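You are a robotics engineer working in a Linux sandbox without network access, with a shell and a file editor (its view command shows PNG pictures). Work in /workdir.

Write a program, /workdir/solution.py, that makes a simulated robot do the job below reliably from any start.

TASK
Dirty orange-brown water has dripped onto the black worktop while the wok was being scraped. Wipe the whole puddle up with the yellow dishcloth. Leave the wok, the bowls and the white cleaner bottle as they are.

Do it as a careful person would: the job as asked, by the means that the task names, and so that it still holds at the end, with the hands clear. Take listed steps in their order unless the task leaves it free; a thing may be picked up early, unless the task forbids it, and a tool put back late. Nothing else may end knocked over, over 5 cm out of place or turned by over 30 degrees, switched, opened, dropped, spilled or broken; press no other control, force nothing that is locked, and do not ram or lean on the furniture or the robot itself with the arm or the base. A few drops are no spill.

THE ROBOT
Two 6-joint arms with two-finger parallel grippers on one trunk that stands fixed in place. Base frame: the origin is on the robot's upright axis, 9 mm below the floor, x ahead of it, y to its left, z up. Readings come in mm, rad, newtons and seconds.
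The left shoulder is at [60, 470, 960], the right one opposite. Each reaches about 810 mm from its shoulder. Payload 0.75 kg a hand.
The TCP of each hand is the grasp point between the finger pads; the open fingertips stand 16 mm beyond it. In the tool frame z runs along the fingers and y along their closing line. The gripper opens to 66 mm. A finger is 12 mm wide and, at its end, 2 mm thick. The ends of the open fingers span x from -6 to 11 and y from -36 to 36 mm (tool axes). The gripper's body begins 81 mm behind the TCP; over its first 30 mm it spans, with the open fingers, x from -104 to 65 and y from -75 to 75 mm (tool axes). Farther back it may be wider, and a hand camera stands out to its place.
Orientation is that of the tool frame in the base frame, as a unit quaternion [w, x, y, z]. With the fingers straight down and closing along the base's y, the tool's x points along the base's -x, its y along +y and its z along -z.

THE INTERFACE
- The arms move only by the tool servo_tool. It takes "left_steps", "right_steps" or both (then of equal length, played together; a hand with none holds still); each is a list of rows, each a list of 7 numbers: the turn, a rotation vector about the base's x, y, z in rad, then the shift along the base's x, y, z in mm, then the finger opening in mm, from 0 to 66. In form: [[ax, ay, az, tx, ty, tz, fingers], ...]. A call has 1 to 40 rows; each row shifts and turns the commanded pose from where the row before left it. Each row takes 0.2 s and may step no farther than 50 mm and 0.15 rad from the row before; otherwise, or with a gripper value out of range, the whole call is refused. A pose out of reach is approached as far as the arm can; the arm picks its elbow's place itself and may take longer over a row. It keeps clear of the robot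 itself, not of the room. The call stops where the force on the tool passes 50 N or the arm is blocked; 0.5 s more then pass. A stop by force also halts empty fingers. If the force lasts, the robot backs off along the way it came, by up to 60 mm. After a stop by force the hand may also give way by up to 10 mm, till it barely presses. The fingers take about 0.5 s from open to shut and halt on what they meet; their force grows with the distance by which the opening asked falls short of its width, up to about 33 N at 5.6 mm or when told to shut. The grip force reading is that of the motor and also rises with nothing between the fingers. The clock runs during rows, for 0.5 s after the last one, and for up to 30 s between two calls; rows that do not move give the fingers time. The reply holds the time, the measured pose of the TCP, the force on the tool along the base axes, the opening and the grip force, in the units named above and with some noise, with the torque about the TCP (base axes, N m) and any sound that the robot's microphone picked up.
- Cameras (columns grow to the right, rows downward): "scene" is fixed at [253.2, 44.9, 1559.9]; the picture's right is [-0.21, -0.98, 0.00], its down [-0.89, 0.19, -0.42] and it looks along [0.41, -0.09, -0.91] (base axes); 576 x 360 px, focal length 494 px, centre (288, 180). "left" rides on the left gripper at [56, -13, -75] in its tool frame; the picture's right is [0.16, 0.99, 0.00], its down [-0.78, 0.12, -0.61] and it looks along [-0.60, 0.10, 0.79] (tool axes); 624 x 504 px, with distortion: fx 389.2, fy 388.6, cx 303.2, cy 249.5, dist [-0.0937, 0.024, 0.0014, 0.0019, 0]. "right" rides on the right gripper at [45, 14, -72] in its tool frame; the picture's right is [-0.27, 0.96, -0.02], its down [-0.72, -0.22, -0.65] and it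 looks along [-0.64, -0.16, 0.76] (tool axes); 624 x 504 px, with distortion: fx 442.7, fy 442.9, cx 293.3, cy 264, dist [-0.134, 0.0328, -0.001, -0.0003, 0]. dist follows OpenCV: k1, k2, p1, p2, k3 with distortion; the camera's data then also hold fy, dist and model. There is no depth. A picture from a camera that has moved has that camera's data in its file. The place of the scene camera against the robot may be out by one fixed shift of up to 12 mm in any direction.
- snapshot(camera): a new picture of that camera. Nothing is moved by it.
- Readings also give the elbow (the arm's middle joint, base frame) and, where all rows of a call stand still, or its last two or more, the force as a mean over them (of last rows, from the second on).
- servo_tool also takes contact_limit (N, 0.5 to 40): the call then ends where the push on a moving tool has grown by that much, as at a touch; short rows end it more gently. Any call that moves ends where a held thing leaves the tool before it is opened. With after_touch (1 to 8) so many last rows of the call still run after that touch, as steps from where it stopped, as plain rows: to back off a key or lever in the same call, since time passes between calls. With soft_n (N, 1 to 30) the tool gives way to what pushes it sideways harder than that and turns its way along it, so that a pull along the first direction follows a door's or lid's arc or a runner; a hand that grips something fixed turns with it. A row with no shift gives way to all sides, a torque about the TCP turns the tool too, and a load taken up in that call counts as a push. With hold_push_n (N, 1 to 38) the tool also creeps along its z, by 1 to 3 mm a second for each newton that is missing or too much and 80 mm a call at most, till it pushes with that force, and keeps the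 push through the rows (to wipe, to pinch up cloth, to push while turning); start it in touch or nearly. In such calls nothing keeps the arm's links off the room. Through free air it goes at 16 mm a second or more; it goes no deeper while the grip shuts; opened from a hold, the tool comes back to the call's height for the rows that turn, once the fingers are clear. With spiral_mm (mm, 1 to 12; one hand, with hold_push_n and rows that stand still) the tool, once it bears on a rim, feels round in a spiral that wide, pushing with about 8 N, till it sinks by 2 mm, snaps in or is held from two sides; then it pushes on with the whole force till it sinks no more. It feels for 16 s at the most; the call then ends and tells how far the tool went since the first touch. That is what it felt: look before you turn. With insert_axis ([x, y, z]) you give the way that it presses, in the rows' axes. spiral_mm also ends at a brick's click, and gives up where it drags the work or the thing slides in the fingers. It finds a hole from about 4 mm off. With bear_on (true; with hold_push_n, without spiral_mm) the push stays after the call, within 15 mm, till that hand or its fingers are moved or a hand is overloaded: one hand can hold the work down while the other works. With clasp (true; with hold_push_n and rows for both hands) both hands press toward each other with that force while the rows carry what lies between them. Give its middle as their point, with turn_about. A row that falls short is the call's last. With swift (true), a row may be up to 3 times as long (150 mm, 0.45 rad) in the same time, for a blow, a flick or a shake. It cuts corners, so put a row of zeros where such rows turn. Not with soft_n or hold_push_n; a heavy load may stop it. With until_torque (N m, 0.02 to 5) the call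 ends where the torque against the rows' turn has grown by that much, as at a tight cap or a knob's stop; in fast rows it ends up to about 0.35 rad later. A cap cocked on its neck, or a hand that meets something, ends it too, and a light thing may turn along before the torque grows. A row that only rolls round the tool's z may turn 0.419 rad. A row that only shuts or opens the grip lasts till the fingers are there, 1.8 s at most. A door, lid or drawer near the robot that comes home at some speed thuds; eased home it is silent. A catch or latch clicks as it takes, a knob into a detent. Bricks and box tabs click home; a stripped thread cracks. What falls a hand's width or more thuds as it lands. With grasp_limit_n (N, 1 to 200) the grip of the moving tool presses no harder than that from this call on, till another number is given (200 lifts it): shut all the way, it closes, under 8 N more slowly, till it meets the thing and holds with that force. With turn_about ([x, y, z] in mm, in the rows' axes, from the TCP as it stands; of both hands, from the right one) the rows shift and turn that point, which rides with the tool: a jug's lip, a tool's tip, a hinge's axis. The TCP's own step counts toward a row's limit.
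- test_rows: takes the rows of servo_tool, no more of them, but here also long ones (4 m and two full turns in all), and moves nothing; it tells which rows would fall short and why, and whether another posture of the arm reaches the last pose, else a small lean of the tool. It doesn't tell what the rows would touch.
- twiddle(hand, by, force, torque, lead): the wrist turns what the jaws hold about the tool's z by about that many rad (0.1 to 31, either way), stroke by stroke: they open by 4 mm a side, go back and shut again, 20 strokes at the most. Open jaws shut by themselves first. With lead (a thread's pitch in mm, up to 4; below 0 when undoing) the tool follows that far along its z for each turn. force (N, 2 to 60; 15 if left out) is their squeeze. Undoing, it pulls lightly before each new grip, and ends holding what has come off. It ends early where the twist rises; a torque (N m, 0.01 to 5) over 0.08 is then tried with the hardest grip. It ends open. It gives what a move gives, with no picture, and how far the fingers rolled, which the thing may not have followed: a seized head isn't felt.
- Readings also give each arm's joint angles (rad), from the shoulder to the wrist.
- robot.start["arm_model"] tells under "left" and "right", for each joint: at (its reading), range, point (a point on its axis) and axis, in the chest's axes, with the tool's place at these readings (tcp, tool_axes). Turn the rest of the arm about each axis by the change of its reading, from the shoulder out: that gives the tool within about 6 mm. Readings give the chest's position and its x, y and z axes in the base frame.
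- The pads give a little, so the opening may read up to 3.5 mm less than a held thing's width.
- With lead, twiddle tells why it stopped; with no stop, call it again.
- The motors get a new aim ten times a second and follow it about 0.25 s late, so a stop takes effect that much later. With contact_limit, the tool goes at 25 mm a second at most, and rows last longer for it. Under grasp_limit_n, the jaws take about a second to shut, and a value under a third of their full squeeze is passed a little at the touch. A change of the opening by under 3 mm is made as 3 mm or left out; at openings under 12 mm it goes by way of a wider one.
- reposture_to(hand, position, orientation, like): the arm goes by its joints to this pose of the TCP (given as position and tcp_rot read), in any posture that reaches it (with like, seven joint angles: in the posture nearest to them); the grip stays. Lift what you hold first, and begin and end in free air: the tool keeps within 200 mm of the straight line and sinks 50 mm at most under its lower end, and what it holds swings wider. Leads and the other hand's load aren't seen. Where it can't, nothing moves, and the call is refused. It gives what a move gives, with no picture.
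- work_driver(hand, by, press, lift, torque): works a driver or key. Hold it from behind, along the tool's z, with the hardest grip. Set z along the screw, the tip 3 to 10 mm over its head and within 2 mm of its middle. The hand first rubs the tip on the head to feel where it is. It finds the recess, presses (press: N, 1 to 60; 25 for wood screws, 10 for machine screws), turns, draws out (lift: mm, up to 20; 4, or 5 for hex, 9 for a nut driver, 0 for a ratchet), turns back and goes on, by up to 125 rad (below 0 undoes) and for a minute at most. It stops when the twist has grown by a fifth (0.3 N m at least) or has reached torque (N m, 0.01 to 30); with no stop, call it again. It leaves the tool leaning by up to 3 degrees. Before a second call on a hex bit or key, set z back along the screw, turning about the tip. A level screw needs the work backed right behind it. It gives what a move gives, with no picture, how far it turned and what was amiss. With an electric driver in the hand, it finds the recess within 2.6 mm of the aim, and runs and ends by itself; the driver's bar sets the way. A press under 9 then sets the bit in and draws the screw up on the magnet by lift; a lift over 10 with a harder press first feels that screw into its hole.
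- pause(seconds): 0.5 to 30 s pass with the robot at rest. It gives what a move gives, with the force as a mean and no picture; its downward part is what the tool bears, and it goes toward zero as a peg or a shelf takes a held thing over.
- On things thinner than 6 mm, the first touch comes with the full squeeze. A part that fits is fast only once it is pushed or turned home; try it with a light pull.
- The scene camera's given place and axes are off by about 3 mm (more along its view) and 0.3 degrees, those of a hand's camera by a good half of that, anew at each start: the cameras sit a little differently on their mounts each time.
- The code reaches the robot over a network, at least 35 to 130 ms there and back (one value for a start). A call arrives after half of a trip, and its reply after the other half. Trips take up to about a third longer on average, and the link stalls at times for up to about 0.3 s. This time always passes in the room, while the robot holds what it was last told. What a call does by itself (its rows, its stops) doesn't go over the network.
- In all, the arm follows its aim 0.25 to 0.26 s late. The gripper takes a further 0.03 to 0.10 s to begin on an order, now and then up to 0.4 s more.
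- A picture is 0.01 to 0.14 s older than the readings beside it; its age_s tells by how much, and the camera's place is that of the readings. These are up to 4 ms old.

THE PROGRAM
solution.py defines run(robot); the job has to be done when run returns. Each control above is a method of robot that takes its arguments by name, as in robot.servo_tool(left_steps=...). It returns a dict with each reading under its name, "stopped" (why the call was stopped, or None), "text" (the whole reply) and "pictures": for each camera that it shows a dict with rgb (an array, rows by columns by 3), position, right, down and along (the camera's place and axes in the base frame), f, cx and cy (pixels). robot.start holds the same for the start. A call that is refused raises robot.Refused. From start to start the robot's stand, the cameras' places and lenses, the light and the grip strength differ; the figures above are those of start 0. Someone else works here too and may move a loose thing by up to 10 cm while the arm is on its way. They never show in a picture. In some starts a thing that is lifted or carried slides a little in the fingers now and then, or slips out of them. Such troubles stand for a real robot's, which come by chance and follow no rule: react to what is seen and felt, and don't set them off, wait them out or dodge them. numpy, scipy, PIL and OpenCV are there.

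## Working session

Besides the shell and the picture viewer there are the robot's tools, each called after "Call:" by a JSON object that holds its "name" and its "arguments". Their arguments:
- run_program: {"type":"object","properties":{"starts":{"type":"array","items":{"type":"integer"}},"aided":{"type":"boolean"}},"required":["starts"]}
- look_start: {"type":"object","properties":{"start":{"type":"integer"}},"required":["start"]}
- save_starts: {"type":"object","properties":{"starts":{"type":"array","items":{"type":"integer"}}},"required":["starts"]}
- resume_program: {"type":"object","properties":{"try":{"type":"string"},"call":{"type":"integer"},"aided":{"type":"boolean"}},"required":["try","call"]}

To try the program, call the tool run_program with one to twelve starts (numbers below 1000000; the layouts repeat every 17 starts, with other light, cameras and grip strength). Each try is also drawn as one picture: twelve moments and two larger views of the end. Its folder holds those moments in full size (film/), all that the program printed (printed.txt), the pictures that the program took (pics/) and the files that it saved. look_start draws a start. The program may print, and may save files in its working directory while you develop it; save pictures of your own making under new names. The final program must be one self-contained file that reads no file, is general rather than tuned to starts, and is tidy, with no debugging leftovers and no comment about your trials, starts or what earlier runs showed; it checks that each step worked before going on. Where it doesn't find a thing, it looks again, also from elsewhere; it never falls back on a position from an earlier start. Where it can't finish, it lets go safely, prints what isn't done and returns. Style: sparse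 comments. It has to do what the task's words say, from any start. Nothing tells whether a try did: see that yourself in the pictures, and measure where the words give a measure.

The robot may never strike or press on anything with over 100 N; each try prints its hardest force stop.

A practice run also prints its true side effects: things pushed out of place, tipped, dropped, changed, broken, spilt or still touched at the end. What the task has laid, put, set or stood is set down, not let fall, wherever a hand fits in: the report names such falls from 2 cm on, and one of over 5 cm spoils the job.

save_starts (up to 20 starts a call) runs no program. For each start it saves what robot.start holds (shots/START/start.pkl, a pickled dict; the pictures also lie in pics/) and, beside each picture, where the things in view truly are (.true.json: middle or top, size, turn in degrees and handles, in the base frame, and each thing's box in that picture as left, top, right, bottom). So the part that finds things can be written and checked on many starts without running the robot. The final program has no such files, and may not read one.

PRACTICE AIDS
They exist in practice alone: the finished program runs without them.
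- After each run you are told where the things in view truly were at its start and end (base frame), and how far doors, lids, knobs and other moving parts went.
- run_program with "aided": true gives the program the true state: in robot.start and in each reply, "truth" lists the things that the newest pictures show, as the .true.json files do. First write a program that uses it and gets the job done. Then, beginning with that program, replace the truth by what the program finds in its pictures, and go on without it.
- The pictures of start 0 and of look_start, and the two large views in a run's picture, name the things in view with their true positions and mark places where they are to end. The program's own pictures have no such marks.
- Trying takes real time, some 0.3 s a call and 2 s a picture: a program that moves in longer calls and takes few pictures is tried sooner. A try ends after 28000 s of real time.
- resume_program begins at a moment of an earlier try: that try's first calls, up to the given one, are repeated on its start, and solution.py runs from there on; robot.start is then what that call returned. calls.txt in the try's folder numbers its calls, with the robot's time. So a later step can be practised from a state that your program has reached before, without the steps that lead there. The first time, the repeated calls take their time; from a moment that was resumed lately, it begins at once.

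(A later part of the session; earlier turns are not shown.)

View /workdir/dev/m_a.png

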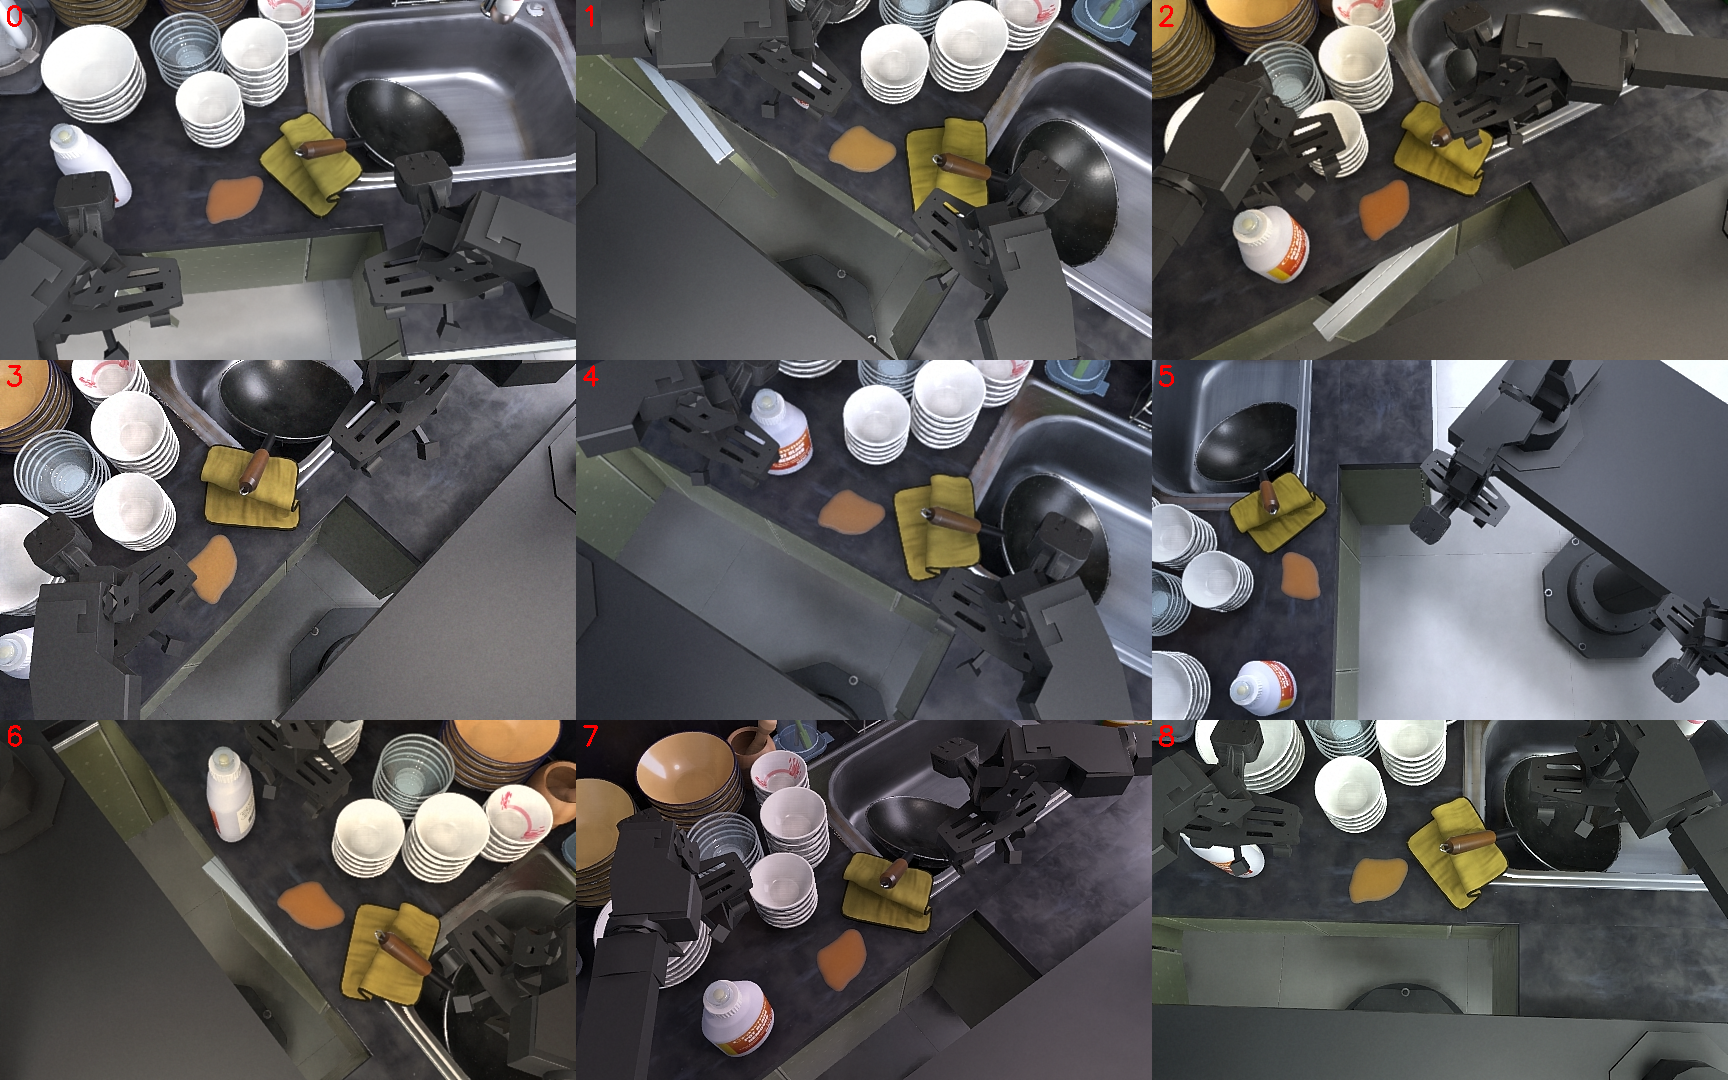

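View /workdir/dev/m_b.png

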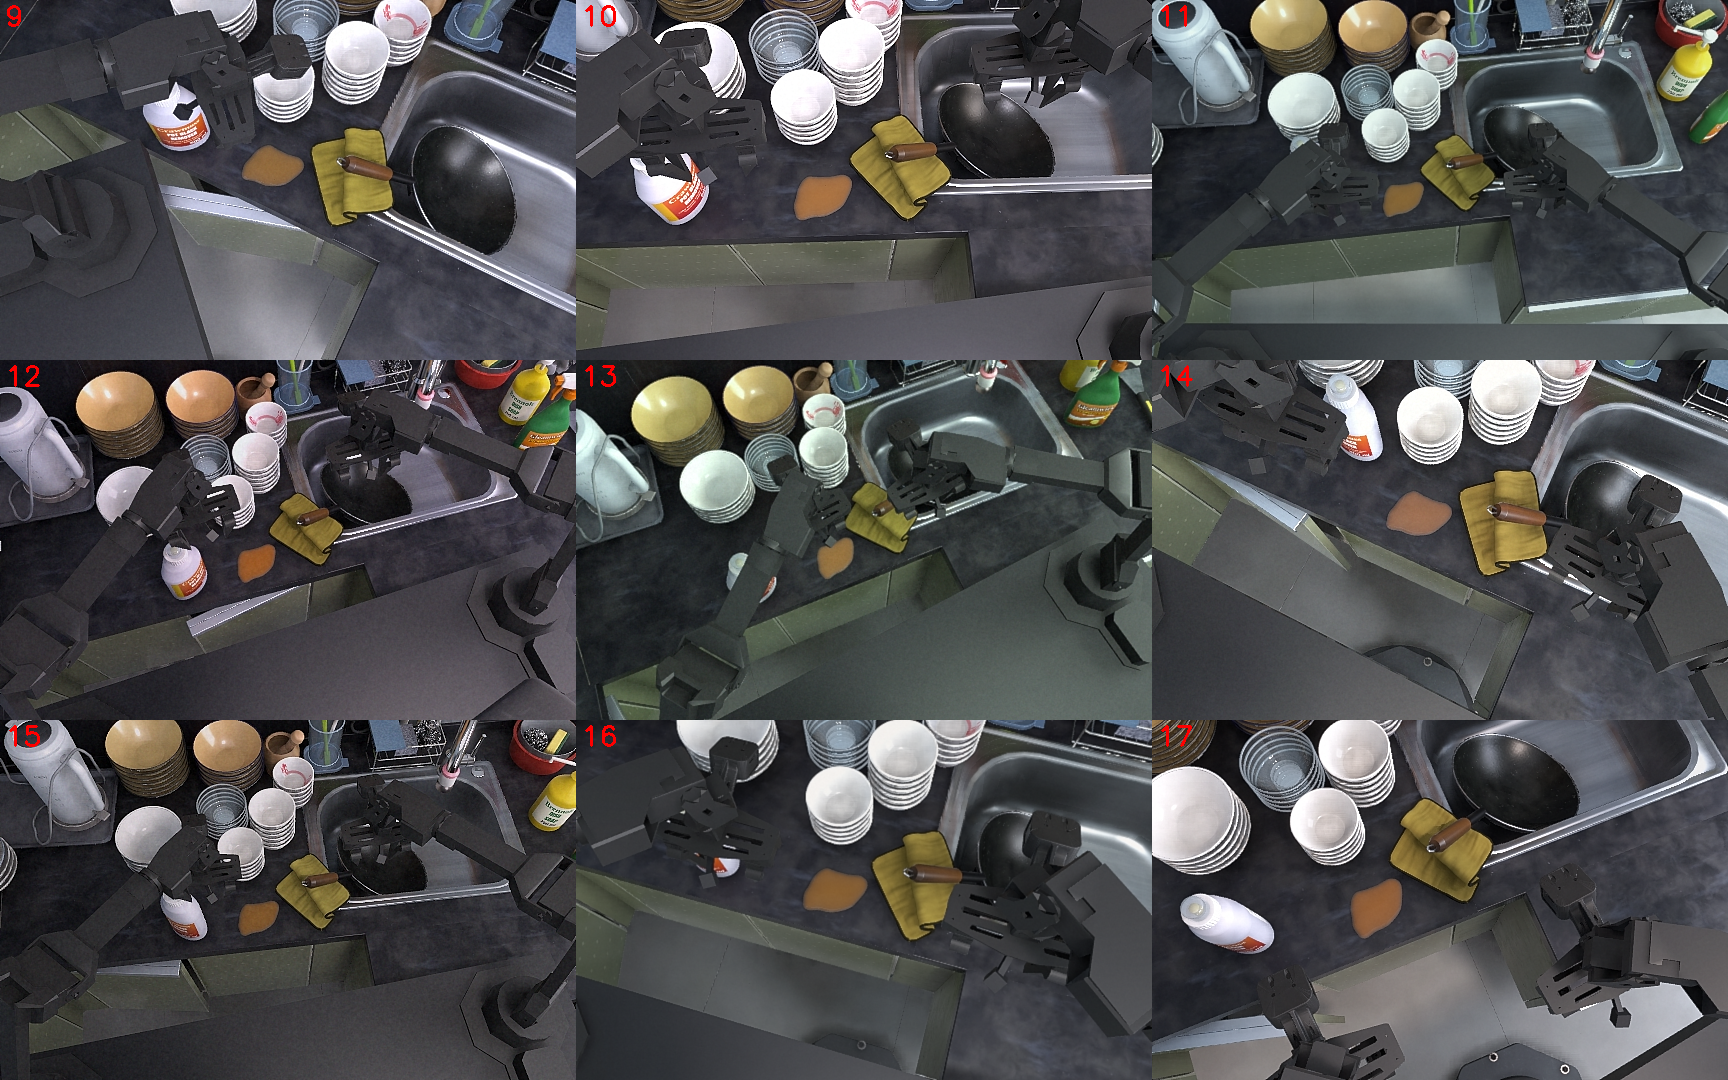

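```bash
cd /workdir && cat > dev/util.py <<'E'
import pickle,numpy as np,cv2,json
def load(i): return pickle.load(open(f'/workdir/shots/{i}/start.pkl','rb'))
def truth(i):
    out=[]
    for c in ('scene','left','right'):
        out+=json.load(open(f'/workdir/shots/{i}/pics/000_{c}.true.json'))['things']
    return out
def project(p,P):
    P=np.asarray(P,float)-np.asarray(p['position'])
    z=P@np.asarray(p['along']); x=P@np.asarray(p['right'])/z; y=P@np.asarray(p['down'])/z
    if 'dist' in p:
        k1,k2,p1,p2,k3=p['dist']; r=x*x+y*y; g=1+k1*r+k2*r*r+k3*r**3
        x,y=x*g+2*p1*x*y+p2*(r+2*x*x),y*g+p1*(r+2*y*y)+2*p2*x*y
    return np.stack([p['cx']+p['f']*x,p['cy']+p.get('fy',p['f'])*y],-1)
def ray(p,uv):
    uv=np.asarray(uv,float).reshape(-1,1,2)
    K=np.array([[p['f'],0,p['cx']],[0,p.get('fy',p['f']),p['cy']],[0,0,1]])
    n=cv2.undistortPoints(uv,K,np.asarray(p.get('dist',np.zeros(5)),float)).reshape(-1,2)
    d=n[:,:1]*np.asarray(p['right'])+n[:,1:]*np.asarray(p['down'])+np.asarray(p['along'])
    return d/np.linalg.norm(d,axis=1,keepdims=True)
def ortho(p,c,z,ex,half=200,res=0.7):
    g=np.arange(-half,half,res); U,V=np.meshgrid(g,g)
    ex=np.asarray(ex,float); ey=np.array([-ex[1],ex[0]])
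    XY=np.asarray(c[:2])-V[...,None]*ex-U[...,None]*ey
    P=np.dstack([XY,np.full(U.shape,z)])
    uv=project(p,P).astype(np.float32)
    return cv2.remap(p['rgb'][:,:,::-1].copy(),uv[...,0],uv[...,1],cv2.INTER_CUBIC)
def loadpic(path):
    p=json.load(open(path[:-4]+'.json')); p['rgb']=cv2.imread(path)[:,:,::-1].copy()
    for k in ('position','right','down','along','dist'):
        if k in p: p[k]=np.array(p[k],float)
    return p
E
cat > dev/o1.py <<'E'
from util import *
ims=[]
for i in (1,3,4,5,8,9):
    s=load(i); t=[x for x in truth(i) if 'dishcloth' in x['name']][0]
    oc=np.array(t['own_corners']); ex=(oc[2]-oc[0])[:2]; ex/=np.linalg.norm(ex)
    ims.append(ortho(s['pictures']['scene'],t['centre'],oc[0,2]-3,ex,half=200))
cv2.imwrite('o1.png',np.vstack([np.hstack(ims[:3]),np.hstack(ims[3:])]))
for i in (0,10,11,14,5):
    print(i)
    for x in truth(i):
        if 'bowl' not in x['name']: print('  ',x)
E
cd dev && python3 o1.py
```

```text
0
   {'name': 'yellow dishcloth', 'centre': [634.0, -82.0, 769.0], 'corners': [[739.0, -104.0, 765.0], [662.0, 8.0, 762.0], [530.0, -76.0, 762.0], [600.0, -170.0, 765.0]], 'top_z': 791.0, 'own_corners': [[530.0, -76.0, 762.0], [600.0, -170.0, 765.0], [739.0, -104.0, 765.0], [662.0, 8.0, 762.0]], 'lies_open': 0.73, 'box': [259, 112, 363, 219]}
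   {'name': 'pot cleaner nozzle cap', 'centre': [667.0, 281.0, 938.0], 'size': [47.0, 47.0, 40.0], 'yaw': -134.0, 'tilt': 0, 'foot_top_z': [918.0, 958.0], 'box': [50, 123, 88, 159]}
   {'name': 'pot cleaner bottle', 'centre': [667.0, 281.0, 847.0], 'size': [100.0, 68.0, 176.0], 'yaw': -134.0, 'tilt': 0, 'foot_top_z': [759.0, 935.0], 'box': [54, 133, 132, 208]}
   {'name': 'yellow dishcloth', 'centre': [634.0, -82.0, 769.0], 'corners': [[739.0, -104.0, 765.0], [662.0, 8.0, 762.0], [530.0, -76.0, 762.0], [600.0, -170.0, 765.0]], 'top_z': 791.0, 'own_corners': [[530.0, -76.0, 762.0], [600.0, -170.0, 765.0], [739.0, -104.0, 765.0], [662.0, 8.0, 762.0]], 'lies_open': 0.73, 'box': [-23, 187, 22, 238]}
   {'name': 'pot cleaner nozzle cap', 'centre': [667.0, 281.0, 938.0], 'size': [47.0, 47.0, 40.0], 'yaw': -134.0, 'tilt': 0, 'foot_top_z': [918.0, 958.0], 'box': [314, 404, 367, 464]}
   {'name': 'pot cleaner bottle', 'centre': [667.0, 281.0, 847.0], 'size': [100.0, 68.0, 176.0], 'yaw': -134.0, 'tilt': 0, 'foot_top_z': [759.0, 935.0], 'box': [285, 275, 369, 416]}
   {'name': 'yellow dishcloth', 'centre': [634.0, -82.0, 769.0], 'corners': [[739.0, -104.0, 765.0], [662.0, 8.0, 762.0], [530.0, -76.0, 762.0], [600.0, -170.0, 765.0]], 'top_z': 791.0, 'own_corners': [[530.0, -76.0, 762.0], [600.0, -170.0, 765.0], [739.0, -104.0, 765.0], [662.0, 8.0, 762.0]], 'lies_open': 0.73, 'box': [332, 221, 512, 374]}
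   {'name': 'pot cleaner nozzle cap', 'centre': [667.0, 281.0, 938.0], 'size': [47.0, 47.0, 40.0], 'yaw': -134.0, 'tilt': 0, 'foot_top_z': [918.0, 958.0]}
   {'name': 'pot cleaner bottle', 'centre': [667.0, 281.0, 847.0], 'size': [100.0, 68.0, 176.0], 'yaw': -134.0, 'tilt': 0, 'foot_top_z': [759.0, 935.0]}
10
   {'name': 'yellow dishcloth', 'centre': [439.0, -175.0, 757.0], 'corners': [[545.0, -195.0, 754.0], [465.0, -85.0, 751.0], [335.0, -172.0, 751.0], [408.0, -264.0, 754.0]], 'top_z': 779.0, 'own_corners': [[335.0, -172.0, 751.0], [408.0, -264.0, 754.0], [545.0, -195.0, 754.0], [465.0, -85.0, 751.0]], 'lies_open': 0.73, 'box': [273, 114, 376, 221]}
   {'name': 'pot cleaner nozzle cap', 'centre': [423.0, 210.0, 927.0], 'size': [47.0, 47.0, 40.0], 'yaw': -36.0, 'tilt': 0, 'foot_top_z': [907.0, 947.0], 'box': [54, 143, 92, 176]}
   {'name': 'pot cleaner bottle', 'centre': [423.0, 210.0, 836.0], 'size': [100.0, 68.0, 176.0], 'yaw': -36.0, 'tilt': 0, 'foot_top_z': [748.0, 924.0], 'box': [58, 154, 133, 225]}
   {'name': 'black wok', 'centre': [497.0, -317.0, 694.0], 'size': [472.0, 280.0, 112.0], 'yaw': 113.0, 'tilt': 26, 'foot_top_z': [539.0, 849.0], 'handles': [[447.0, -200.0, 792.0]], 'box': [309, 82, 480, 179]}
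   {'name': 'tap spout', 'centre': [640.0, -568.0, 1019.0], 'handles': [[565.0, -513.0, 1064.0]], 'moves': 'turns', 'axis': [0.0, 0.0, 1.0], 'pivot': [727.0, -630.0, 837.0], 'now': 0.0, 'shut_open': [0.0, 45.0]}
   {'name': 'yellow dishcloth', 'centre': [439.0, -175.0, 757.0], 'corners': [[545.0, -195.0, 754.0], [465.0, -85.0, 751.0], [335.0, -172.0, 751.0], [408.0, -264.0, 754.0]], 'top_z': 779.0, 'own_corners': [[335.0, -172.0, 751.0], [408.0, -264.0, 754.0], [545.0, -195.0, 754.0], [465.0, -85.0, 751.0]], 'lies_open': 0.73, 'box': [-16, -8, 88, 206]}
   {'name': 'pot cleaner nozzle cap', 'centre': [423.0, 210.0, 927.0], 'size': [47.0, 47.0, 40.0], 'yaw': -36.0, 'tilt': 0, 'foot_top_z': [907.0, 947.0], 'box': [455, 284, 546, 356]}
   {'name': 'pot cleaner bottle', 'centre': [423.0, 210.0, 836.0], 'size': [100.0, 68.0, 176.0], 'yaw': -36.0, 'tilt': 0, 'foot_top_z': [748.0, 924.0], 'box': [381, 130, 546, 320]}
   {'name': 'black wok', 'centre': [497.0, -317.0, 694.0], 'size': [472.0, 280.0, 112.0], 'yaw': 113.0, 'tilt': 26, 'foot_top_z': [539.0, 849.0], 'handles': [[447.0, -200.0, 792.0]]}
   {'name': 'tap spout', 'centre': [640.0, -568.0, 1019.0], 'handles': [[565.0, -513.0, 1064.0]], 'moves': 'turns', 'axis': [0.0, 0.0, 1.0], 'pivot': [727.0, -630.0, 837.0], 'now': 0.0, 'shut_open': [0.0, 45.0]}
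   {'name': 'yellow dishcloth', 'centre': [439.0, -175.0, 757.0], 'corners': [[545.0, -195.0, 754.0], [465.0, -85.0, 751.0], [335.0, -172.0, 751.0], [408.0, -264.0, 754.0]], 'top_z': 779.0, 'own_corners': [[335.0, -172.0, 751.0], [408.0, -264.0, 754.0], [545.0, -195.0, 754.0], [465.0, -85.0, 751.0]], 'lies_open': 0.73, 'box': [430, -21, 671, 184]}
   {'name': 'pot cleaner nozzle cap', 'centre': [423.0, 210.0, 927.0], 'size': [47.0, 47.0, 40.0], 'yaw': -36.0, 'tilt': 0, 'foot_top_z': [907.0, 947.0]}
   {'name': 'pot cleaner bottle', 'centre': [423.0, 210.0, 836.0], 'size': [100.0, 68.0, 176.0], 'yaw': -36.0, 'tilt': 0, 'foot_top_z': [748.0, 924.0]}
   {'name': 'black wok', 'centre': [497.0, -317.0, 694.0], 'size': [472.0, 280.0, 112.0], 'yaw': 113.0, 'tilt': 26, 'foot_top_z': [539.0, 849.0], 'handles': [[447.0, -200.0, 792.0]], 'box': [195, 30, 672, 295]}
   {'name': 'tap spout', 'centre': [640.0, -568.0, 1019.0], 'handles': [[565.0, -513.0, 1064.0]], 'moves': 'turns', 'axis': [0.0, 0.0, 1.0], 'pivot': [727.0, -630.0, 837.0], 'now': 0.0, 'shut_open': [0.0, 45.0], 'box': [128, 467, 170, 545]}
11
   {'name': 'yellow dishcloth', 'centre': [553.0, -3.0, 768.0], 'corners': [[661.0, 0.0, 764.0], [560.0, 91.0, 761.0], [451.0, -22.0, 761.0], [541.0, -96.0, 764.0]], 'top_z': 790.0, 'own_corners': [[451.0, -22.0, 761.0], [541.0, -96.0, 764.0], [661.0, 0.0, 764.0], [560.0, 91.0, 761.0]], 'lies_open': 0.73, 'box': [268, 134, 344, 212]}
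   {'name': 'pot cleaner nozzle cap', 'centre': [535.0, 340.0, 937.0], 'size': [47.0, 47.0, 40.0], 'yaw': -57.0, 'tilt': 0, 'foot_top_z': [917.0, 957.0], 'box': [138, 136, 157, 152]}
   {'name': 'pot cleaner bottle', 'centre': [535.0, 340.0, 846.0], 'size': [100.0, 68.0, 176.0], 'yaw': -57.0, 'tilt': 0, 'foot_top_z': [758.0, 934.0]}
   {'name': 'black wok', 'centre': [639.0, -129.0, 705.0], 'size': [472.0, 280.0, 112.0], 'yaw': 125.0, 'tilt': 26, 'foot_top_z': [550.0, 860.0], 'handles': [[566.0, -26.0, 803.0]], 'box': [294, 105, 416, 177]}
   {'name': 'yellow dishcloth', 'centre': [553.0, -3.0, 768.0], 'corners': [[661.0, 0.0, 764.0], [560.0, 91.0, 761.0], [451.0, -22.0, 761.0], [541.0, -96.0, 764.0]], 'top_z': 790.0, 'own_corners': [[451.0, -22.0, 761.0], [541.0, -96.0, 764.0], [661.0, 0.0, 764.0], [560.0, 91.0, 761.0]], 'lies_open': 0.73, 'box': [-17, 110, 95, 198]}
   {'name': 'pot cleaner nozzle cap', 'centre': [535.0, 340.0, 937.0], 'size': [47.0, 47.0, 40.0], 'yaw': -57.0, 'tilt': 0, 'foot_top_z': [917.0, 957.0], 'box': [359, 364, 424, 437]}
   {'name': 'pot cleaner bottle', 'centre': [535.0, 340.0, 846.0], 'size': [100.0, 68.0, 176.0], 'yaw': -57.0, 'tilt': 0, 'foot_top_z': [758.0, 934.0], 'box': [321, 240, 424, 387]}
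   {'name': 'black wok', 'centre': [639.0, -129.0, 705.0], 'size': [472.0, 280.0, 112.0], 'yaw': 125.0, 'tilt': 26, 'foot_top_z': [550.0, 860.0], 'handles': [[566.0, -26.0, 803.0]]}
   {'name': 'yellow dishcloth', 'centre': [553.0, -3.0, 768.0], 'corners': [[661.0, 0.0, 764.0], [560.0, 91.0, 761.0], [451.0, -22.0, 761.0], [541.0, -96.0, 764.0]], 'top_z': 790.0, 'own_corners': [[451.0, -22.0, 761.0], [541.0, -96.0, 764.0], [661.0, 0.0, 764.0], [560.0, 91.0, 761.0]], 'lies_open': 0.73, 'box': [454, 95, 643, 318]}
   {'name': 'pot cleaner nozzle cap', 'centre': [535.0, 340.0, 937.0], 'size': [47.0, 47.0, 40.0], 'yaw': -57.0, 'tilt': 0, 'foot_top_z': [917.0, 957.0]}
   {'name': 'pot cleaner bottle', 'centre': [535.0, 340.0, 846.0], 'size': [100.0, 68.0, 176.0], 'yaw': -57.0, 'tilt': 0, 'foot_top_z': [758.0, 934.0]}
   {'name': 'black wok', 'centre': [639.0, -129.0, 705.0], 'size': [472.0, 280.0, 112.0], 'yaw': 125.0, 'tilt': 26, 'foot_top_z': [550.0, 860.0], 'handles': [[566.0, -26.0, 803.0]], 'box': [247, 239, 536, 361]}
14
   {'name': 'yellow dishcloth', 'centre': [487.0, -32.0, 757.0], 'corners': [[595.0, -39.0, 754.0], [503.0, 61.0, 751.0], [383.0, -41.0, 751.0], [467.0, -124.0, 754.0]], 'top_z': 780.0, 'own_corners': [[383.0, -41.0, 751.0], [467.0, -124.0, 754.0], [595.0, -39.0, 754.0], [503.0, 61.0, 751.0]], 'lies_open': 0.73, 'box': [306, 109, 397, 217]}
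   {'name': 'pot cleaner nozzle cap', 'centre': [513.0, 271.0, 927.0], 'size': [47.0, 47.0, 40.0], 'yaw': -105.0, 'tilt': 0, 'foot_top_z': [907.0, 947.0], 'box': [174, 13, 207, 49]}
   {'name': 'pot cleaner bottle', 'centre': [513.0, 271.0, 836.0], 'size': [100.0, 68.0, 176.0], 'yaw': -105.0, 'tilt': 0, 'foot_top_z': [748.0, 924.0], 'box': [171, 27, 231, 101]}
   {'name': 'black wok', 'centre': [561.0, -166.0, 695.0], 'size': [472.0, 280.0, 112.0], 'yaw': 120.0, 'tilt': 26, 'foot_top_z': [540.0, 850.0], 'handles': [[498.0, -55.0, 793.0]], 'box': [335, 100, 518, 215]}
   {'name': 'yellow dishcloth', 'centre': [487.0, -32.0, 757.0], 'corners': [[595.0, -39.0, 754.0], [503.0, 61.0, 751.0], [383.0, -41.0, 751.0], [467.0, -124.0, 754.0]], 'top_z': 780.0, 'own_corners': [[383.0, -41.0, 751.0], [467.0, -124.0, 754.0], [595.0, -39.0, 754.0], [503.0, 61.0, 751.0]], 'lies_open': 0.73, 'box': [-46, 27, 40, 145]}
   {'name': 'pot cleaner nozzle cap', 'centre': [513.0, 271.0, 927.0], 'size': [47.0, 47.0, 40.0], 'yaw': -105.0, 'tilt': 0, 'foot_top_z': [907.0, 947.0], 'box': [251, 310, 328, 400]}
   {'name': 'pot cleaner bottle', 'centre': [513.0, 271.0, 836.0], 'size': [100.0, 68.0, 176.0], 'yaw': -105.0, 'tilt': 0, 'foot_top_z': [748.0, 924.0], 'box': [220, 186, 346, 343]}
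   {'name': 'black wok', 'centre': [561.0, -166.0, 695.0], 'size': [472.0, 280.0, 112.0], 'yaw': 120.0, 'tilt': 26, 'foot_top_z': [540.0, 850.0], 'handles': [[498.0, -55.0, 793.0]]}
   {'name': 'yellow dishcloth', 'centre': [487.0, -32.0, 757.0], 'corners': [[595.0, -39.0, 754.0], [503.0, 61.0, 751.0], [383.0, -41.0, 751.0], [467.0, -124.0, 754.0]], 'top_z': 780.0, 'own_corners': [[383.0, -41.0, 751.0], [467.0, -124.0, 754.0], [595.0, -39.0, 754.0], [503.0, 61.0, 751.0]], 'lies_open': 0.73, 'box': [405, 6, 636, 222]}
   {'name': 'pot cleaner nozzle cap', 'centre': [513.0, 271.0, 927.0], 'size': [47.0, 47.0, 40.0], 'yaw': -105.0, 'tilt': 0, 'foot_top_z': [907.0, 947.0]}
   {'name': 'pot cleaner bottle', 'centre': [513.0, 271.0, 836.0], 'size': [100.0, 68.0, 176.0], 'yaw': -105.0, 'tilt': 0, 'foot_top_z': [748.0, 924.0]}
   {'name': 'black wok', 'centre': [561.0, -166.0, 695.0], 'size': [472.0, 280.0, 112.0], 'yaw': 120.0, 'tilt': 26, 'foot_top_z': [540.0, 850.0], 'handles': [[498.0, -55.0, 793.0]], 'box': [174, 167, 635, 379]}
5
   {'name': 'yellow dishcloth', 'centre': [533.0, -787.0, 768.0], 'corners': [[596.0, -875.0, 765.0], [616.0, -740.0, 761.0], [461.0, -712.0, 761.0], [449.0, -828.0, 764.0]], 'top_z': 790.0, 'own_corners': [[461.0, -712.0, 761.0], [449.0, -828.0, 764.0], [596.0, -875.0, 765.0], [616.0, -740.0, 761.0]], 'lies_open': 0.73, 'box': [76, 112, 175, 195]}
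   {'name': 'yellow dishcloth', 'centre': [533.0, -787.0, 768.0], 'corners': [[596.0, -875.0, 765.0], [616.0, -740.0, 761.0], [461.0, -712.0, 761.0], [449.0, -828.0, 764.0]], 'top_z': 790.0, 'own_corners': [[461.0, -712.0, 761.0], [449.0, -828.0, 764.0], [596.0, -875.0, 765.0], [616.0, -740.0, 761.0]], 'lies_open': 0.73}
   {'name': 'yellow dishcloth', 'centre': [533.0, -787.0, 768.0], 'corners': [[596.0, -875.0, 765.0], [616.0, -740.0, 761.0], [461.0, -712.0, 761.0], [449.0, -828.0, 764.0]], 'top_z': 790.0, 'own_corners': [[461.0, -712.0, 761.0], [449.0, -828.0, 764.0], [596.0, -875.0, 765.0], [616.0, -740.0, 761.0]], 'lies_open': 0.73, 'box': [-17, 256, 67, 384]}
```

View /workdir/dev/o1.png

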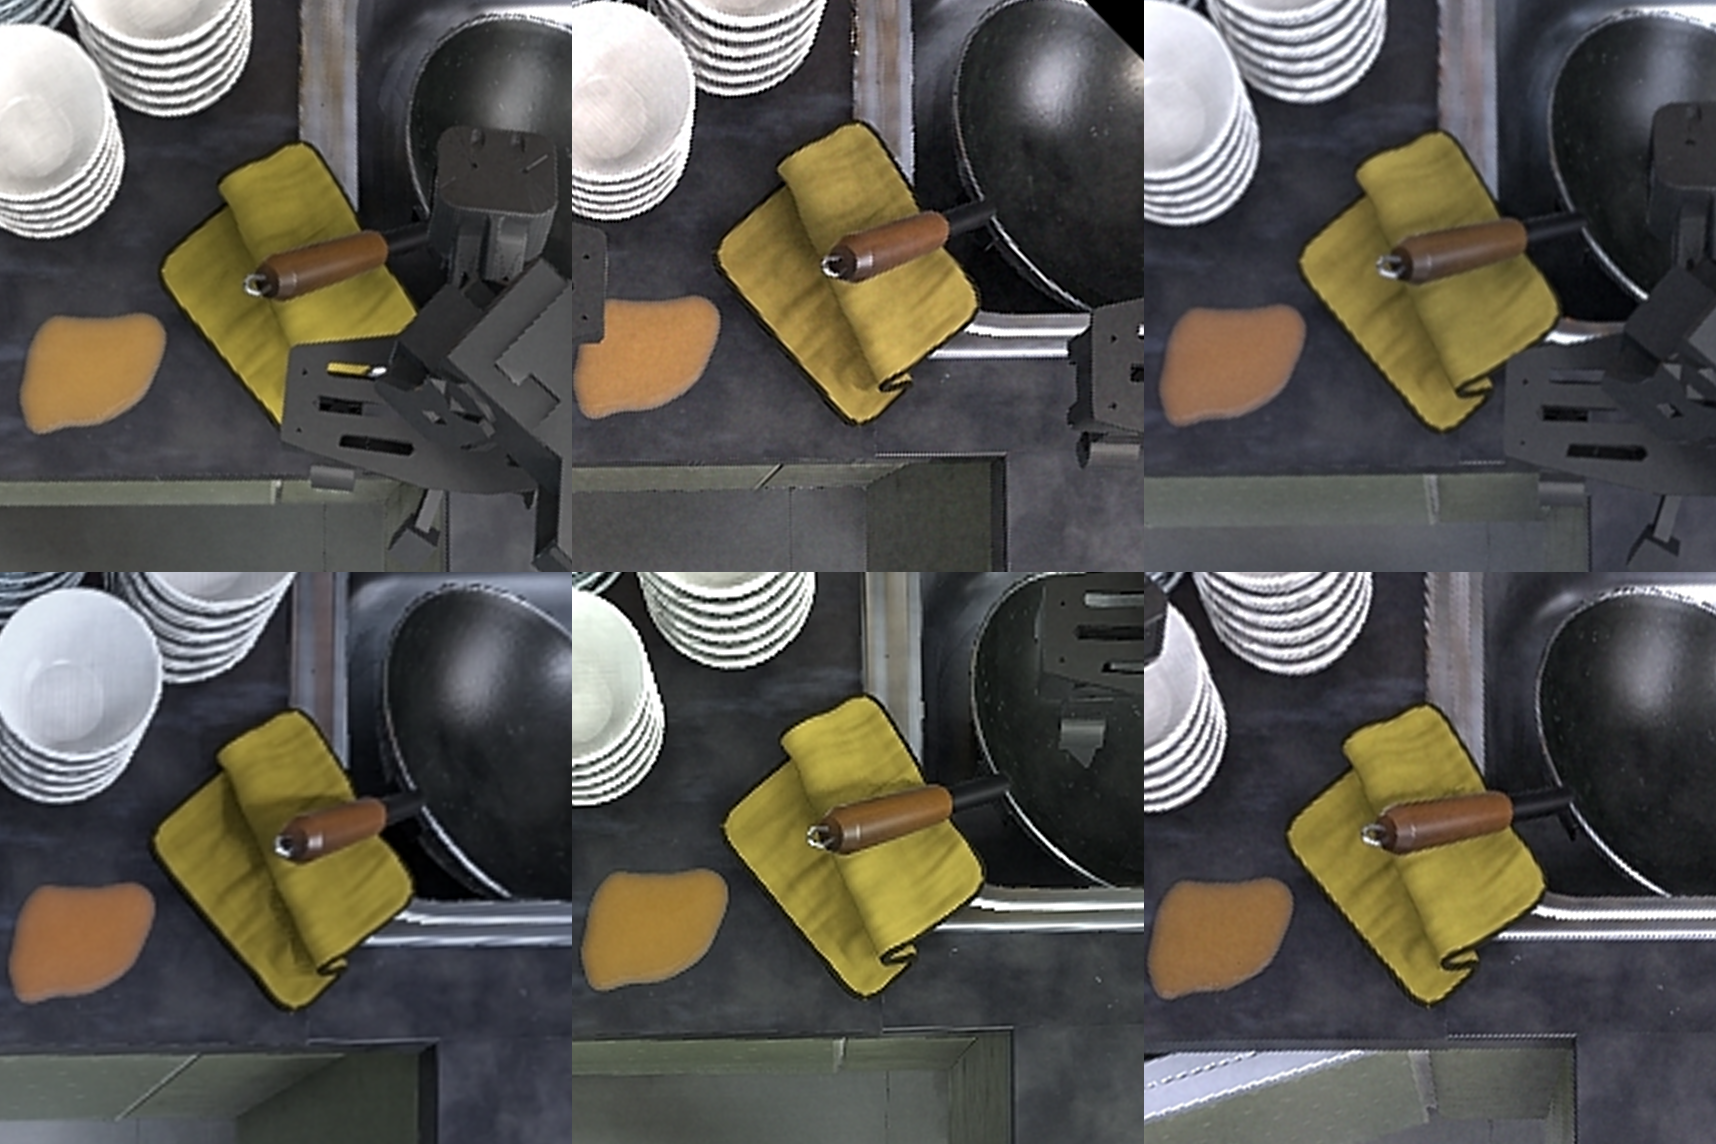

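```bash
cd /workdir && cat > solution.py <<'E'
import numpy as np
from scipy.spatial.transform import Rotation as Rot

def quat(q): return Rot.from_quat([q[1],q[2],q[3],q[0]])
def run(robot):
    st={'r':robot.start}
    def go(h,p,R,w,step=35,**k):
        r=st['r']; p0=np.array(r[h+'_position']); R0=quat(r[h+'_tcp_rot'])
        d=np.array(p)-p0; rv=(R*R0.inv()).as_rotvec()
        n=int(max(np.linalg.norm(d)/step,np.linalg.norm(rv)/0.13,1))+1
        st['r']=robot.servo_tool(**{h+'_steps':[[*(rv/n),*(d/n),w]]*n},**k)
        r=st['r']
        print('asked',p,'got',r[h+'_position'],np.degrees((quat(r[h+'_tcp_rot'])*R.inv()).as_rotvec()).round(1),list(r['pictures']))
        return r
    def ori(z,x):
        z=np.array(z,float); z/=np.linalg.norm(z); x=np.array(x,float); x-=z*(x@z); x/=np.linalg.norm(x)
        return Rot.from_matrix(np.c_[x,np.cross(z,x),z])
    D=ori([0,0,-1],[-1,0,0])
    r=go('left',[330,430,1080],D,66); print(r['text']); print(r.keys())
    r=robot.servo_tool(left_steps=[[0,0,0,0,0,0,66]]*3); print(r['text'])
    r=robot.servo_tool(left_steps=[[0,0,0,0,0,0,66]]*3); print(r['left_position'])
    r=robot.servo_tool(left_steps=[[0,0,0,0,10,0,66]]*3); print(r['left_position'])
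    r=robot.servo_tool(left_steps=[[0,0,0,0,-10,0,66]]*3); print(r['left_position'])
    r=robot.servo_tool(left_steps=[[0,0,0,0,10,0,66]]*3); print(r['left_position'])
    r=robot.servo_tool(left_steps=[[0,0,0,0,-10,0,66]]*3); print(r['left_position'])
    st['r']=r
    t=robot.test_rows(right_steps=[[0,0,0,400,0,0,66]]); print(t)
    z=np.array([0.6,0.8,0]); side=np.array([-0.8,0.6,0])
    go('right',[440,40,1180],ori(z,[0,0,-1]),66); print(robot.snapshot(camera='scene')['text'])
    go('right',[440,40,1180],ori(z,[0,0,-1]),0); robot.snapshot(camera='scene'); robot.snapshot(camera='right')
    print(st['r']['text'])
    go('right',[440,40,1180],ori(z,side),0); robot.snapshot(camera='scene')
    print(st['r']['text'])
    go('right',[440,40,1180],ori(z,side),66); robot.snapshot(camera='scene')
    print(st['r']['text'])
E
```

```text
(no output)
```

Call:
{"name": "run_program", "arguments": {"starts": [8], "aided": true}}

```text
start 8: the program ran to its end; ended at 19 s after 17 calls; force stops 0; side effects: none; picture: runs/002_start8/film.png
truly, at the start (base frame, mm): yellow dishcloth middle [456.0, -136.0, 759.0], its own corners [[353.0, -144.0, 752.0], [434.0, -228.0, 755.0], [564.0, -145.0, 755.0], [474.0, -43.0, 752.0]], 73% lying open; pot cleaner nozzle cap middle [438.0, 255.0, 928.0], turned -119.0 degrees; pot cleaner bottle middle [438.0, 255.0, 837.0], turned -119.0 degrees; rose-pattern rice bowl middle [526.0, 43.0, 845.0], turned 38.0 degrees; rose-pattern rice bowl middle [526.0, 43.0, 828.0], turned 158.0 degrees; rose-pattern rice bowl middle [526.0, 43.0, 811.0], turned -112.0 degrees; rose-pattern rice bowl middle [526.0, 43.0, 794.0], turned 158.0 degrees; rose-pattern rice bowl middle [526.0, 43.0, 777.0], turned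 128.0 degrees; white soup bowl middle [612.0, 215.0, 849.0], turned 78.0 degrees; white soup bowl middle [612.0, 215.0, 832.0], turned -162.0 degrees; white soup bowl middle [612.0, 215.0, 815.0], turned -72.0 degrees; white soup bowl middle [612.0, 215.0, 798.0], turned -162.0 degrees; white soup bowl middle [612.0, 215.0, 781.0], turned 168.0 degrees; glass bowl middle [661.0, 66.0, 845.0], turned 60.0 degrees; plain rice bowl middle [616.0, -54.0, 872.0], turned 30.0 degrees; glass bowl middle [661.0, 66.0, 828.0], turned -180.0 degrees
truly, at the end (base frame, mm): yellow dishcloth middle [456.0, -136.0, 759.0], its own corners [[353.0, -144.0, 752.0], [434.0, -228.0, 755.0], [564.0, -145.0, 755.0], [474.0, -43.0, 752.0]], 73% lying open; pot cleaner nozzle cap middle [438.0, 255.0, 928.0], turned -119.0 degrees; pot cleaner bottle middle [438.0, 255.0, 837.0], turned -119.0 degrees; rose-pattern rice bowl middle [526.0, 43.0, 845.0], turned 38.0 degrees; plain rice bowl middle [616.0, -54.0, 872.0], turned 30.0 degrees; rose-pattern rice bowl middle [526.0, 43.0, 828.0], turned 158.0 degrees; rose-pattern rice bowl middle [526.0, 43.0, 811.0], turned -112.0 degrees; plain rice bowl middle [616.0, -54.0, 835.0], turned 30.0 degrees; rose-pattern rice bowl middle [526.0, 43.0, 794.0], turned 158.0 degrees; glass bowl middle [661.0, 66.0, 845.0], turned 60.0 degrees; plain rice bowl middle [616.0, -54.0, 816.0], turned 90.0 degrees; rose-pattern rice bowl middle [526.0, 43.0, 777.0], turned 128.0 degrees; glass bowl middle [661.0, 66.0, 828.0], turned -180.0 degrees; white soup bowl middle [612.0, 215.0, 849.0], turned 78.0 degrees; plain rice bowl middle [616.0, -54.0, 798.0], turned 90.0 degrees; glass bowl middle [661.0, 66.0, 811.0], turned -90.0 degrees
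truly, parts that move: tap spout turns from 0 (shut) to 45 (open) degrees: 0 at the start, 0 to 0 on the way, 0 at the end
4, -9.8, 3.2]
right_ft_torque: [0.06, -0.01, -0.18]
right_gripper_width: 0.0
right_grip_force: 25.6
right_joint angles: [0.916, 0.201, 0.0, 1.539, -1.796, 0.051, 1.869]
right_elbow: [132.1, -375.9, 1242.0]
right hand out of reach, approached as far as the arm can: row 1 (row 1: the arm can't take that pose from this posture; short by 16.0 mm and 0.087 rad)
right joints allow a turn about the tool's z of: [1.222, -5.411]
chest position: [0.0, 0.0, 959.9]
chest axes: [[1.0, 0.0, 0.0], [0.0, 1.0, 0.0], [0.0, 0.0, 1.0]]
asked [440, 40, 1180] got [440.9, 19.7, 1168.9] [-40.6 -40.7   2. ] []
time: 17.2
left_position: [330.1, 431.9, 1082.1]
left_tcp_rot: [-0.004, 0.0, 1.0, -0.006]
left_force: [-1.6, 1.9, -7.1]
left_ft_torque: [-0.02, -0.37, -0.05]
left_gripper_width: 66.0
left_grip_force: 0.0
left_joint angles: [0.129, -0.279, 0.0, 1.792, 0.014, 1.637, 0.131]
left_elbow: [35.1, 473.0, 1265.1]
right_position: [440.9, 19.7, 1168.9]
right_tcp_rot: [0.489, -0.119, 0.743, 0.44]
right_force: [-9.2, -9.6, 3.7]
right_ft_torque: [-0.04, 0.17, 0.28]
right_gripper_width: 0.0
right_grip_force: 25.3
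right_joint angles: [0.92, 0.227, 0.0, 1.489, -1.925, 0.03, 2.503]
right_elbow: [135.9, -370.2, 1239.0]
right hand out of reach, approached as far as the arm can: row 5 (row 5: joint 6 at its end (1 is at the shoulder); short by 2.0 mm and 0.122 rad)
right joints allow a turn about the tool's z of: [0.349, -6.283]
chest position: [0.0, 0.0, 959.9]
chest axes: [[1.0, 0.0, 0.0], [0.0, 1.0, 0.0], [0.0, 0.0, 1.0]]
asked [440, 40, 1180] got [440.1, 23.7, 1171.0] [-35.8 -35.4   1. ] []
time: 18.4
left_position: [330.1, 431.9, 1082.1]
left_tcp_rot: [-0.004, 0.0, 1.0, -0.006]
left_force: [-1.6, 2.2, -8.5]
left_ft_torque: [-0.03, -0.35, 0.0]
left_gripper_width: 66.0
left_grip_force: 0.1
left_joint angles: [0.129, -0.279, 0.0, 1.792, 0.014, 1.637, 0.131]
left_elbow: [35.1, 473.0, 1265.1]
right_position: [440.1, 23.7, 1171.0]
right_tcp_rot: [0.465, -0.072, 0.745, 0.473]
right_force: [-8.4, -9.0, 3.0]
right_ft_torque: [-0.11, 0.18, 0.26]
right_gripper_width: 66.0
right_grip_force: 0.0
right_joint angles: [0.925, 0.236, 0.0, 1.478, -2.154, 0.04, 2.855]
right_elbow: [137.0, -367.9, 1238.0]
right hand out of reach, approached as far as the arm can: row 2 (row 2: joint 6 at its end (1 is at the shoulder); short by 2.0 mm and 0.122 rad)
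right joints allow a turn about the tool's z of: [0.349, -6.283]
chest position: [0.0, 0.0, 959.9]
chest axes: [[1.0, 0.0, 0.0], [0.0, 1.0, 0.0], [0.0, 0.0, 1.0]]
```

```bash
cd /workdir && ls runs/002_start8 runs/002_start8/pics; cat runs/002_start8/calls.txt; grep -v -E "torque|chest|elbow|grip_force" runs/002_start8/printed.txt | cut -c1-700 | head -52
```

```text
runs/002_start8:
calls.txt
film
film.png
pics
printed.txt
solution.py

runs/002_start8/pics:
000_left.json
000_left.png
000_right.json
000_right.png
000_scene.json
000_scene.png
012_scene.json
012_scene.png
014_scene.json
014_scene.png
015_right.json
015_right.png
017_scene.json
017_scene.png
019_scene.json
019_scene.png
1 2.6 s servo_tool
2 3.8 s servo_tool
3 5.0 s servo_tool
4 6.2 s servo_tool
5 7.6 s servo_tool
6 8.8 s servo_tool
7 10.0 s servo_tool
8 10.1 s test_rows
9 13.9 s servo_tool
10 14.0 s snapshot
11 15.4 s servo_tool
12 15.5 s snapshot
13 15.6 s snapshot
14 17.2 s servo_tool
15 17.3 s snapshot
16 18.4 s servo_tool
17 18.6 s snapshot
asked [330, 430, 1080] got [337.2, 429.2, 1079.8] [-0.5  0.2  0. ] []
time: 2.6
left_position: [337.2, 429.2, 1079.8]
left_tcp_rot: [-0.002, 0.0, 1.0, -0.004]
left_force: [10.9, -1.6, 4.6]
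left_gripper_width: 66.0
left_joint angles: [0.14, -0.258, 0.0, 1.782, 0.009, 1.621, 0.14]
right_position: [439.4, -280.3, 995.6]
right_tcp_rot: [-0.005, -0.001, 1.0, -0.003]
right_force: [-1.2, 0.5, -0.5]
right_gripper_width: 66.0
right_joint angles: [0.464, 0.241, 0.0, 1.468, 0.0, 1.445, 0.461]
left joints allow a turn about the tool's z of: [3.142, -2.793]
time: 3.8
left_position: [336.5, 430.4, 1080.2]
left_tcp_rot: [-0.003, -0.001, 1.0, -0.006]
left_force: [11.4, -3.1, 4.4]
left_mean force: [11.41, -2.78, 3.85]
left_gripper_width: 66.0
left_joint angles: [0.134, -0.26, 0.0, 1.782, 0.012, 1.623, 0.134]
right_position: [439.4, -280.3, 995.6]
right_tcp_rot: [-0.005, -0.001, 1.0, -0.003]
right_force: [-0.7, 0.2, -0.8]
right_mean force: [-0.64, 0.0, -0.21]
right_gripper_width: 66.0
right_joint angles: [0.464, 0.241, 0.0, 1.468, 0.0, 1.445, 0.461]
left joints allow a turn about the tool's z of: [3.142, -2.793]
[336.5, 430.4, 1080.2]
[334.6, 459.4, 1082.6]
[331.7, 431.9, 1083.4]
[332.8, 458.1, 1082.0]
[330.0, 432.6, 1082.1]
{'stopped': None, 'text': 'right hand would fall short: row 1 (row 1: the arm is stretched; short by 257.0 mm and 0.0 rad; no clear posture reaches the last pose from here)', 'right hand would fall short': 'row 1 (row 1: the arm is stretched; short by 257.0 mm and 0.0 rad; no clear posture reaches the last pose from here)', 'truth': [{'name': 'yellow dishcloth', 'centre': [456.0, -136.0, 759.0], 'corners': [[564.0, -145.0, 755.0], [474.0, -43.0, 752.0], [353.0, -144.0, 752.0], [434.0, -228.0, 755.0]], 'top_z': 781.0, 'own_corners': [[353.0, -144.0, 752.0], [434.0, -228.0, 755.0], [564.0, -145.0, 755.0], [474.0, -43.0, 752.0]], 'lies_open': 0.73}, {'name': 'pot cleaner nozzle cap', 'centre': 
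asked [440, 40, 1180] got [440.9, 4.1, 1159.6] [-4.8  9.7 -4.5] []
taken
asked [440, 40, 1180] got [440.0, 8.6, 1160.6] [-4.6  8.5 -3.8] []
time: 15.4
left_position: [330.1, 431.9, 1082.1]
left_tcp_rot: [-0.004, 0.0, 1.0, -0.006]
left_force: [-1.4, 1.8, -8.0]
left_gripper_width: 66.0
left_joint angles: [0.129, -0.279, 0.0, 1.792, 0.014, 1.637, 0.131]
right_position: [440.0, 8.6, 1160.6]
right_tcp_rot: [0.581, -0.296, 0.7, 0.292]
right_force: [-9.4, -9.8, 3.2]
right_gripper_width: 0.0
right_joint angles: [0.916, 0.201, 0.0, 1.539, -1.796, 0.051, 1.869]
right hand out of reach, approached as far as the arm can: row 1 (row 1: the arm can't take that pose from this posture; short by 16.0 mm and 0.087 rad)
right joints allow a turn about the tool's z of: [1.222, -5.411]
asked [440, 40, 1180] got [440.9, 19.7, 1168.9] [-40.6 -40.7   2. ] []
time: 17.2
left_position: [330.1, 431.9, 1082.1]
```

View /workdir/runs/002_start8/film.png

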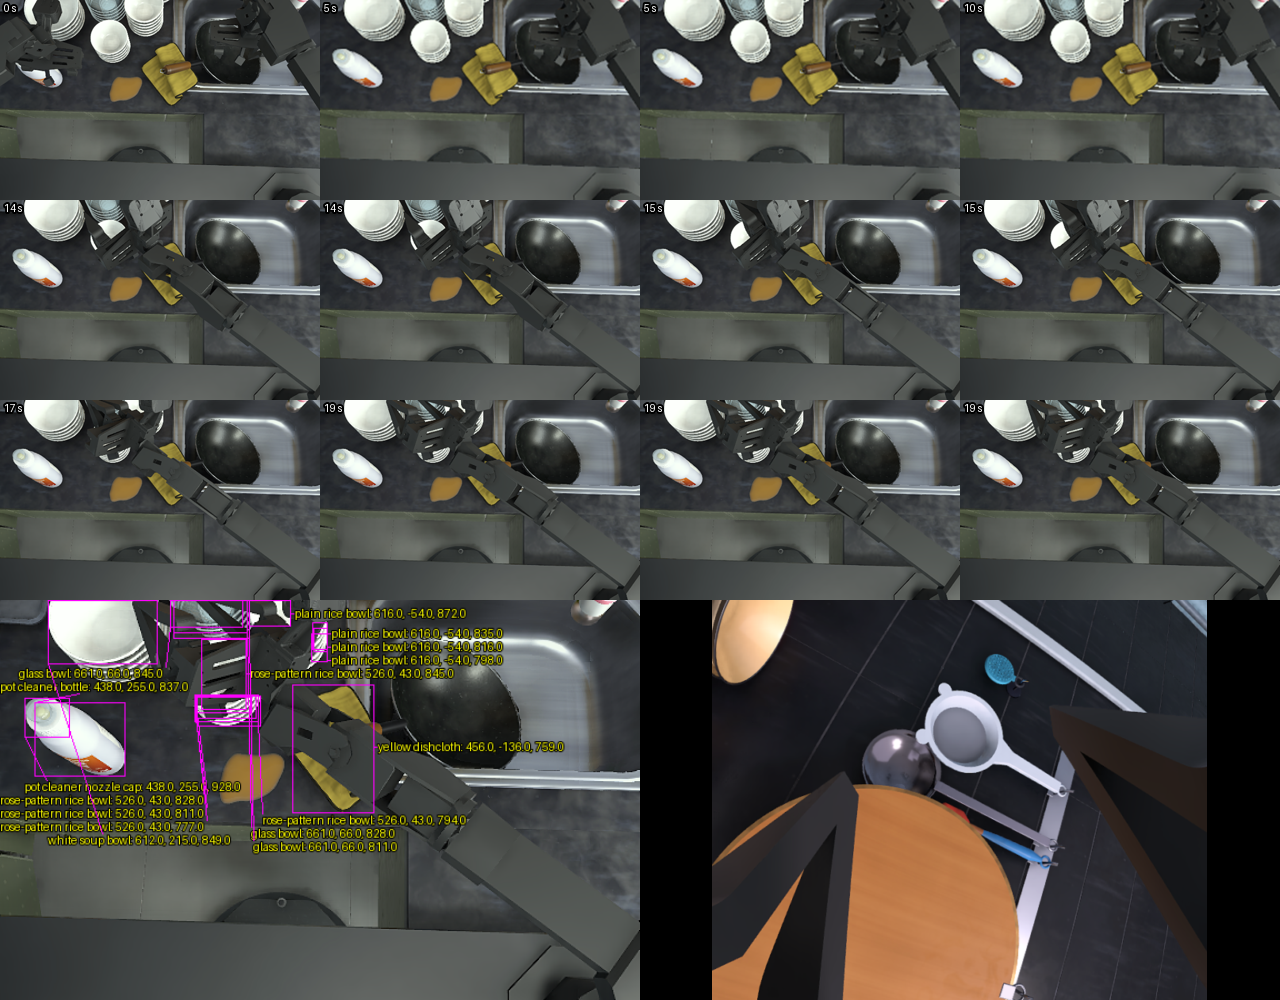

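```bash
cd /workdir && python3 - <<'E'
s=open('solution.py').read()
s=s[:s.index("    r=go('left'")]
s+='''    go('left',[330,430,1080],D,66)
    go('right',[340,-150,1150],D,66)
    z=[0,1,0]
    import pickle
    out=[]
    for x,w in (([-1,0,0],66),([-1,0,0],0),([0,0,1],0),([0,0,1],66)):
        r=go('right',[340,-30,1180],ori(z,x),w); out.append((r,robot.snapshot(camera='scene')['pictures']['scene']))
        if w==0: robot.snapshot(camera='right')
    pickle.dump(out,open('out.pkl','wb'))
'''
open('solution.py','w').write(s)
E
```

```text
(no output)
```

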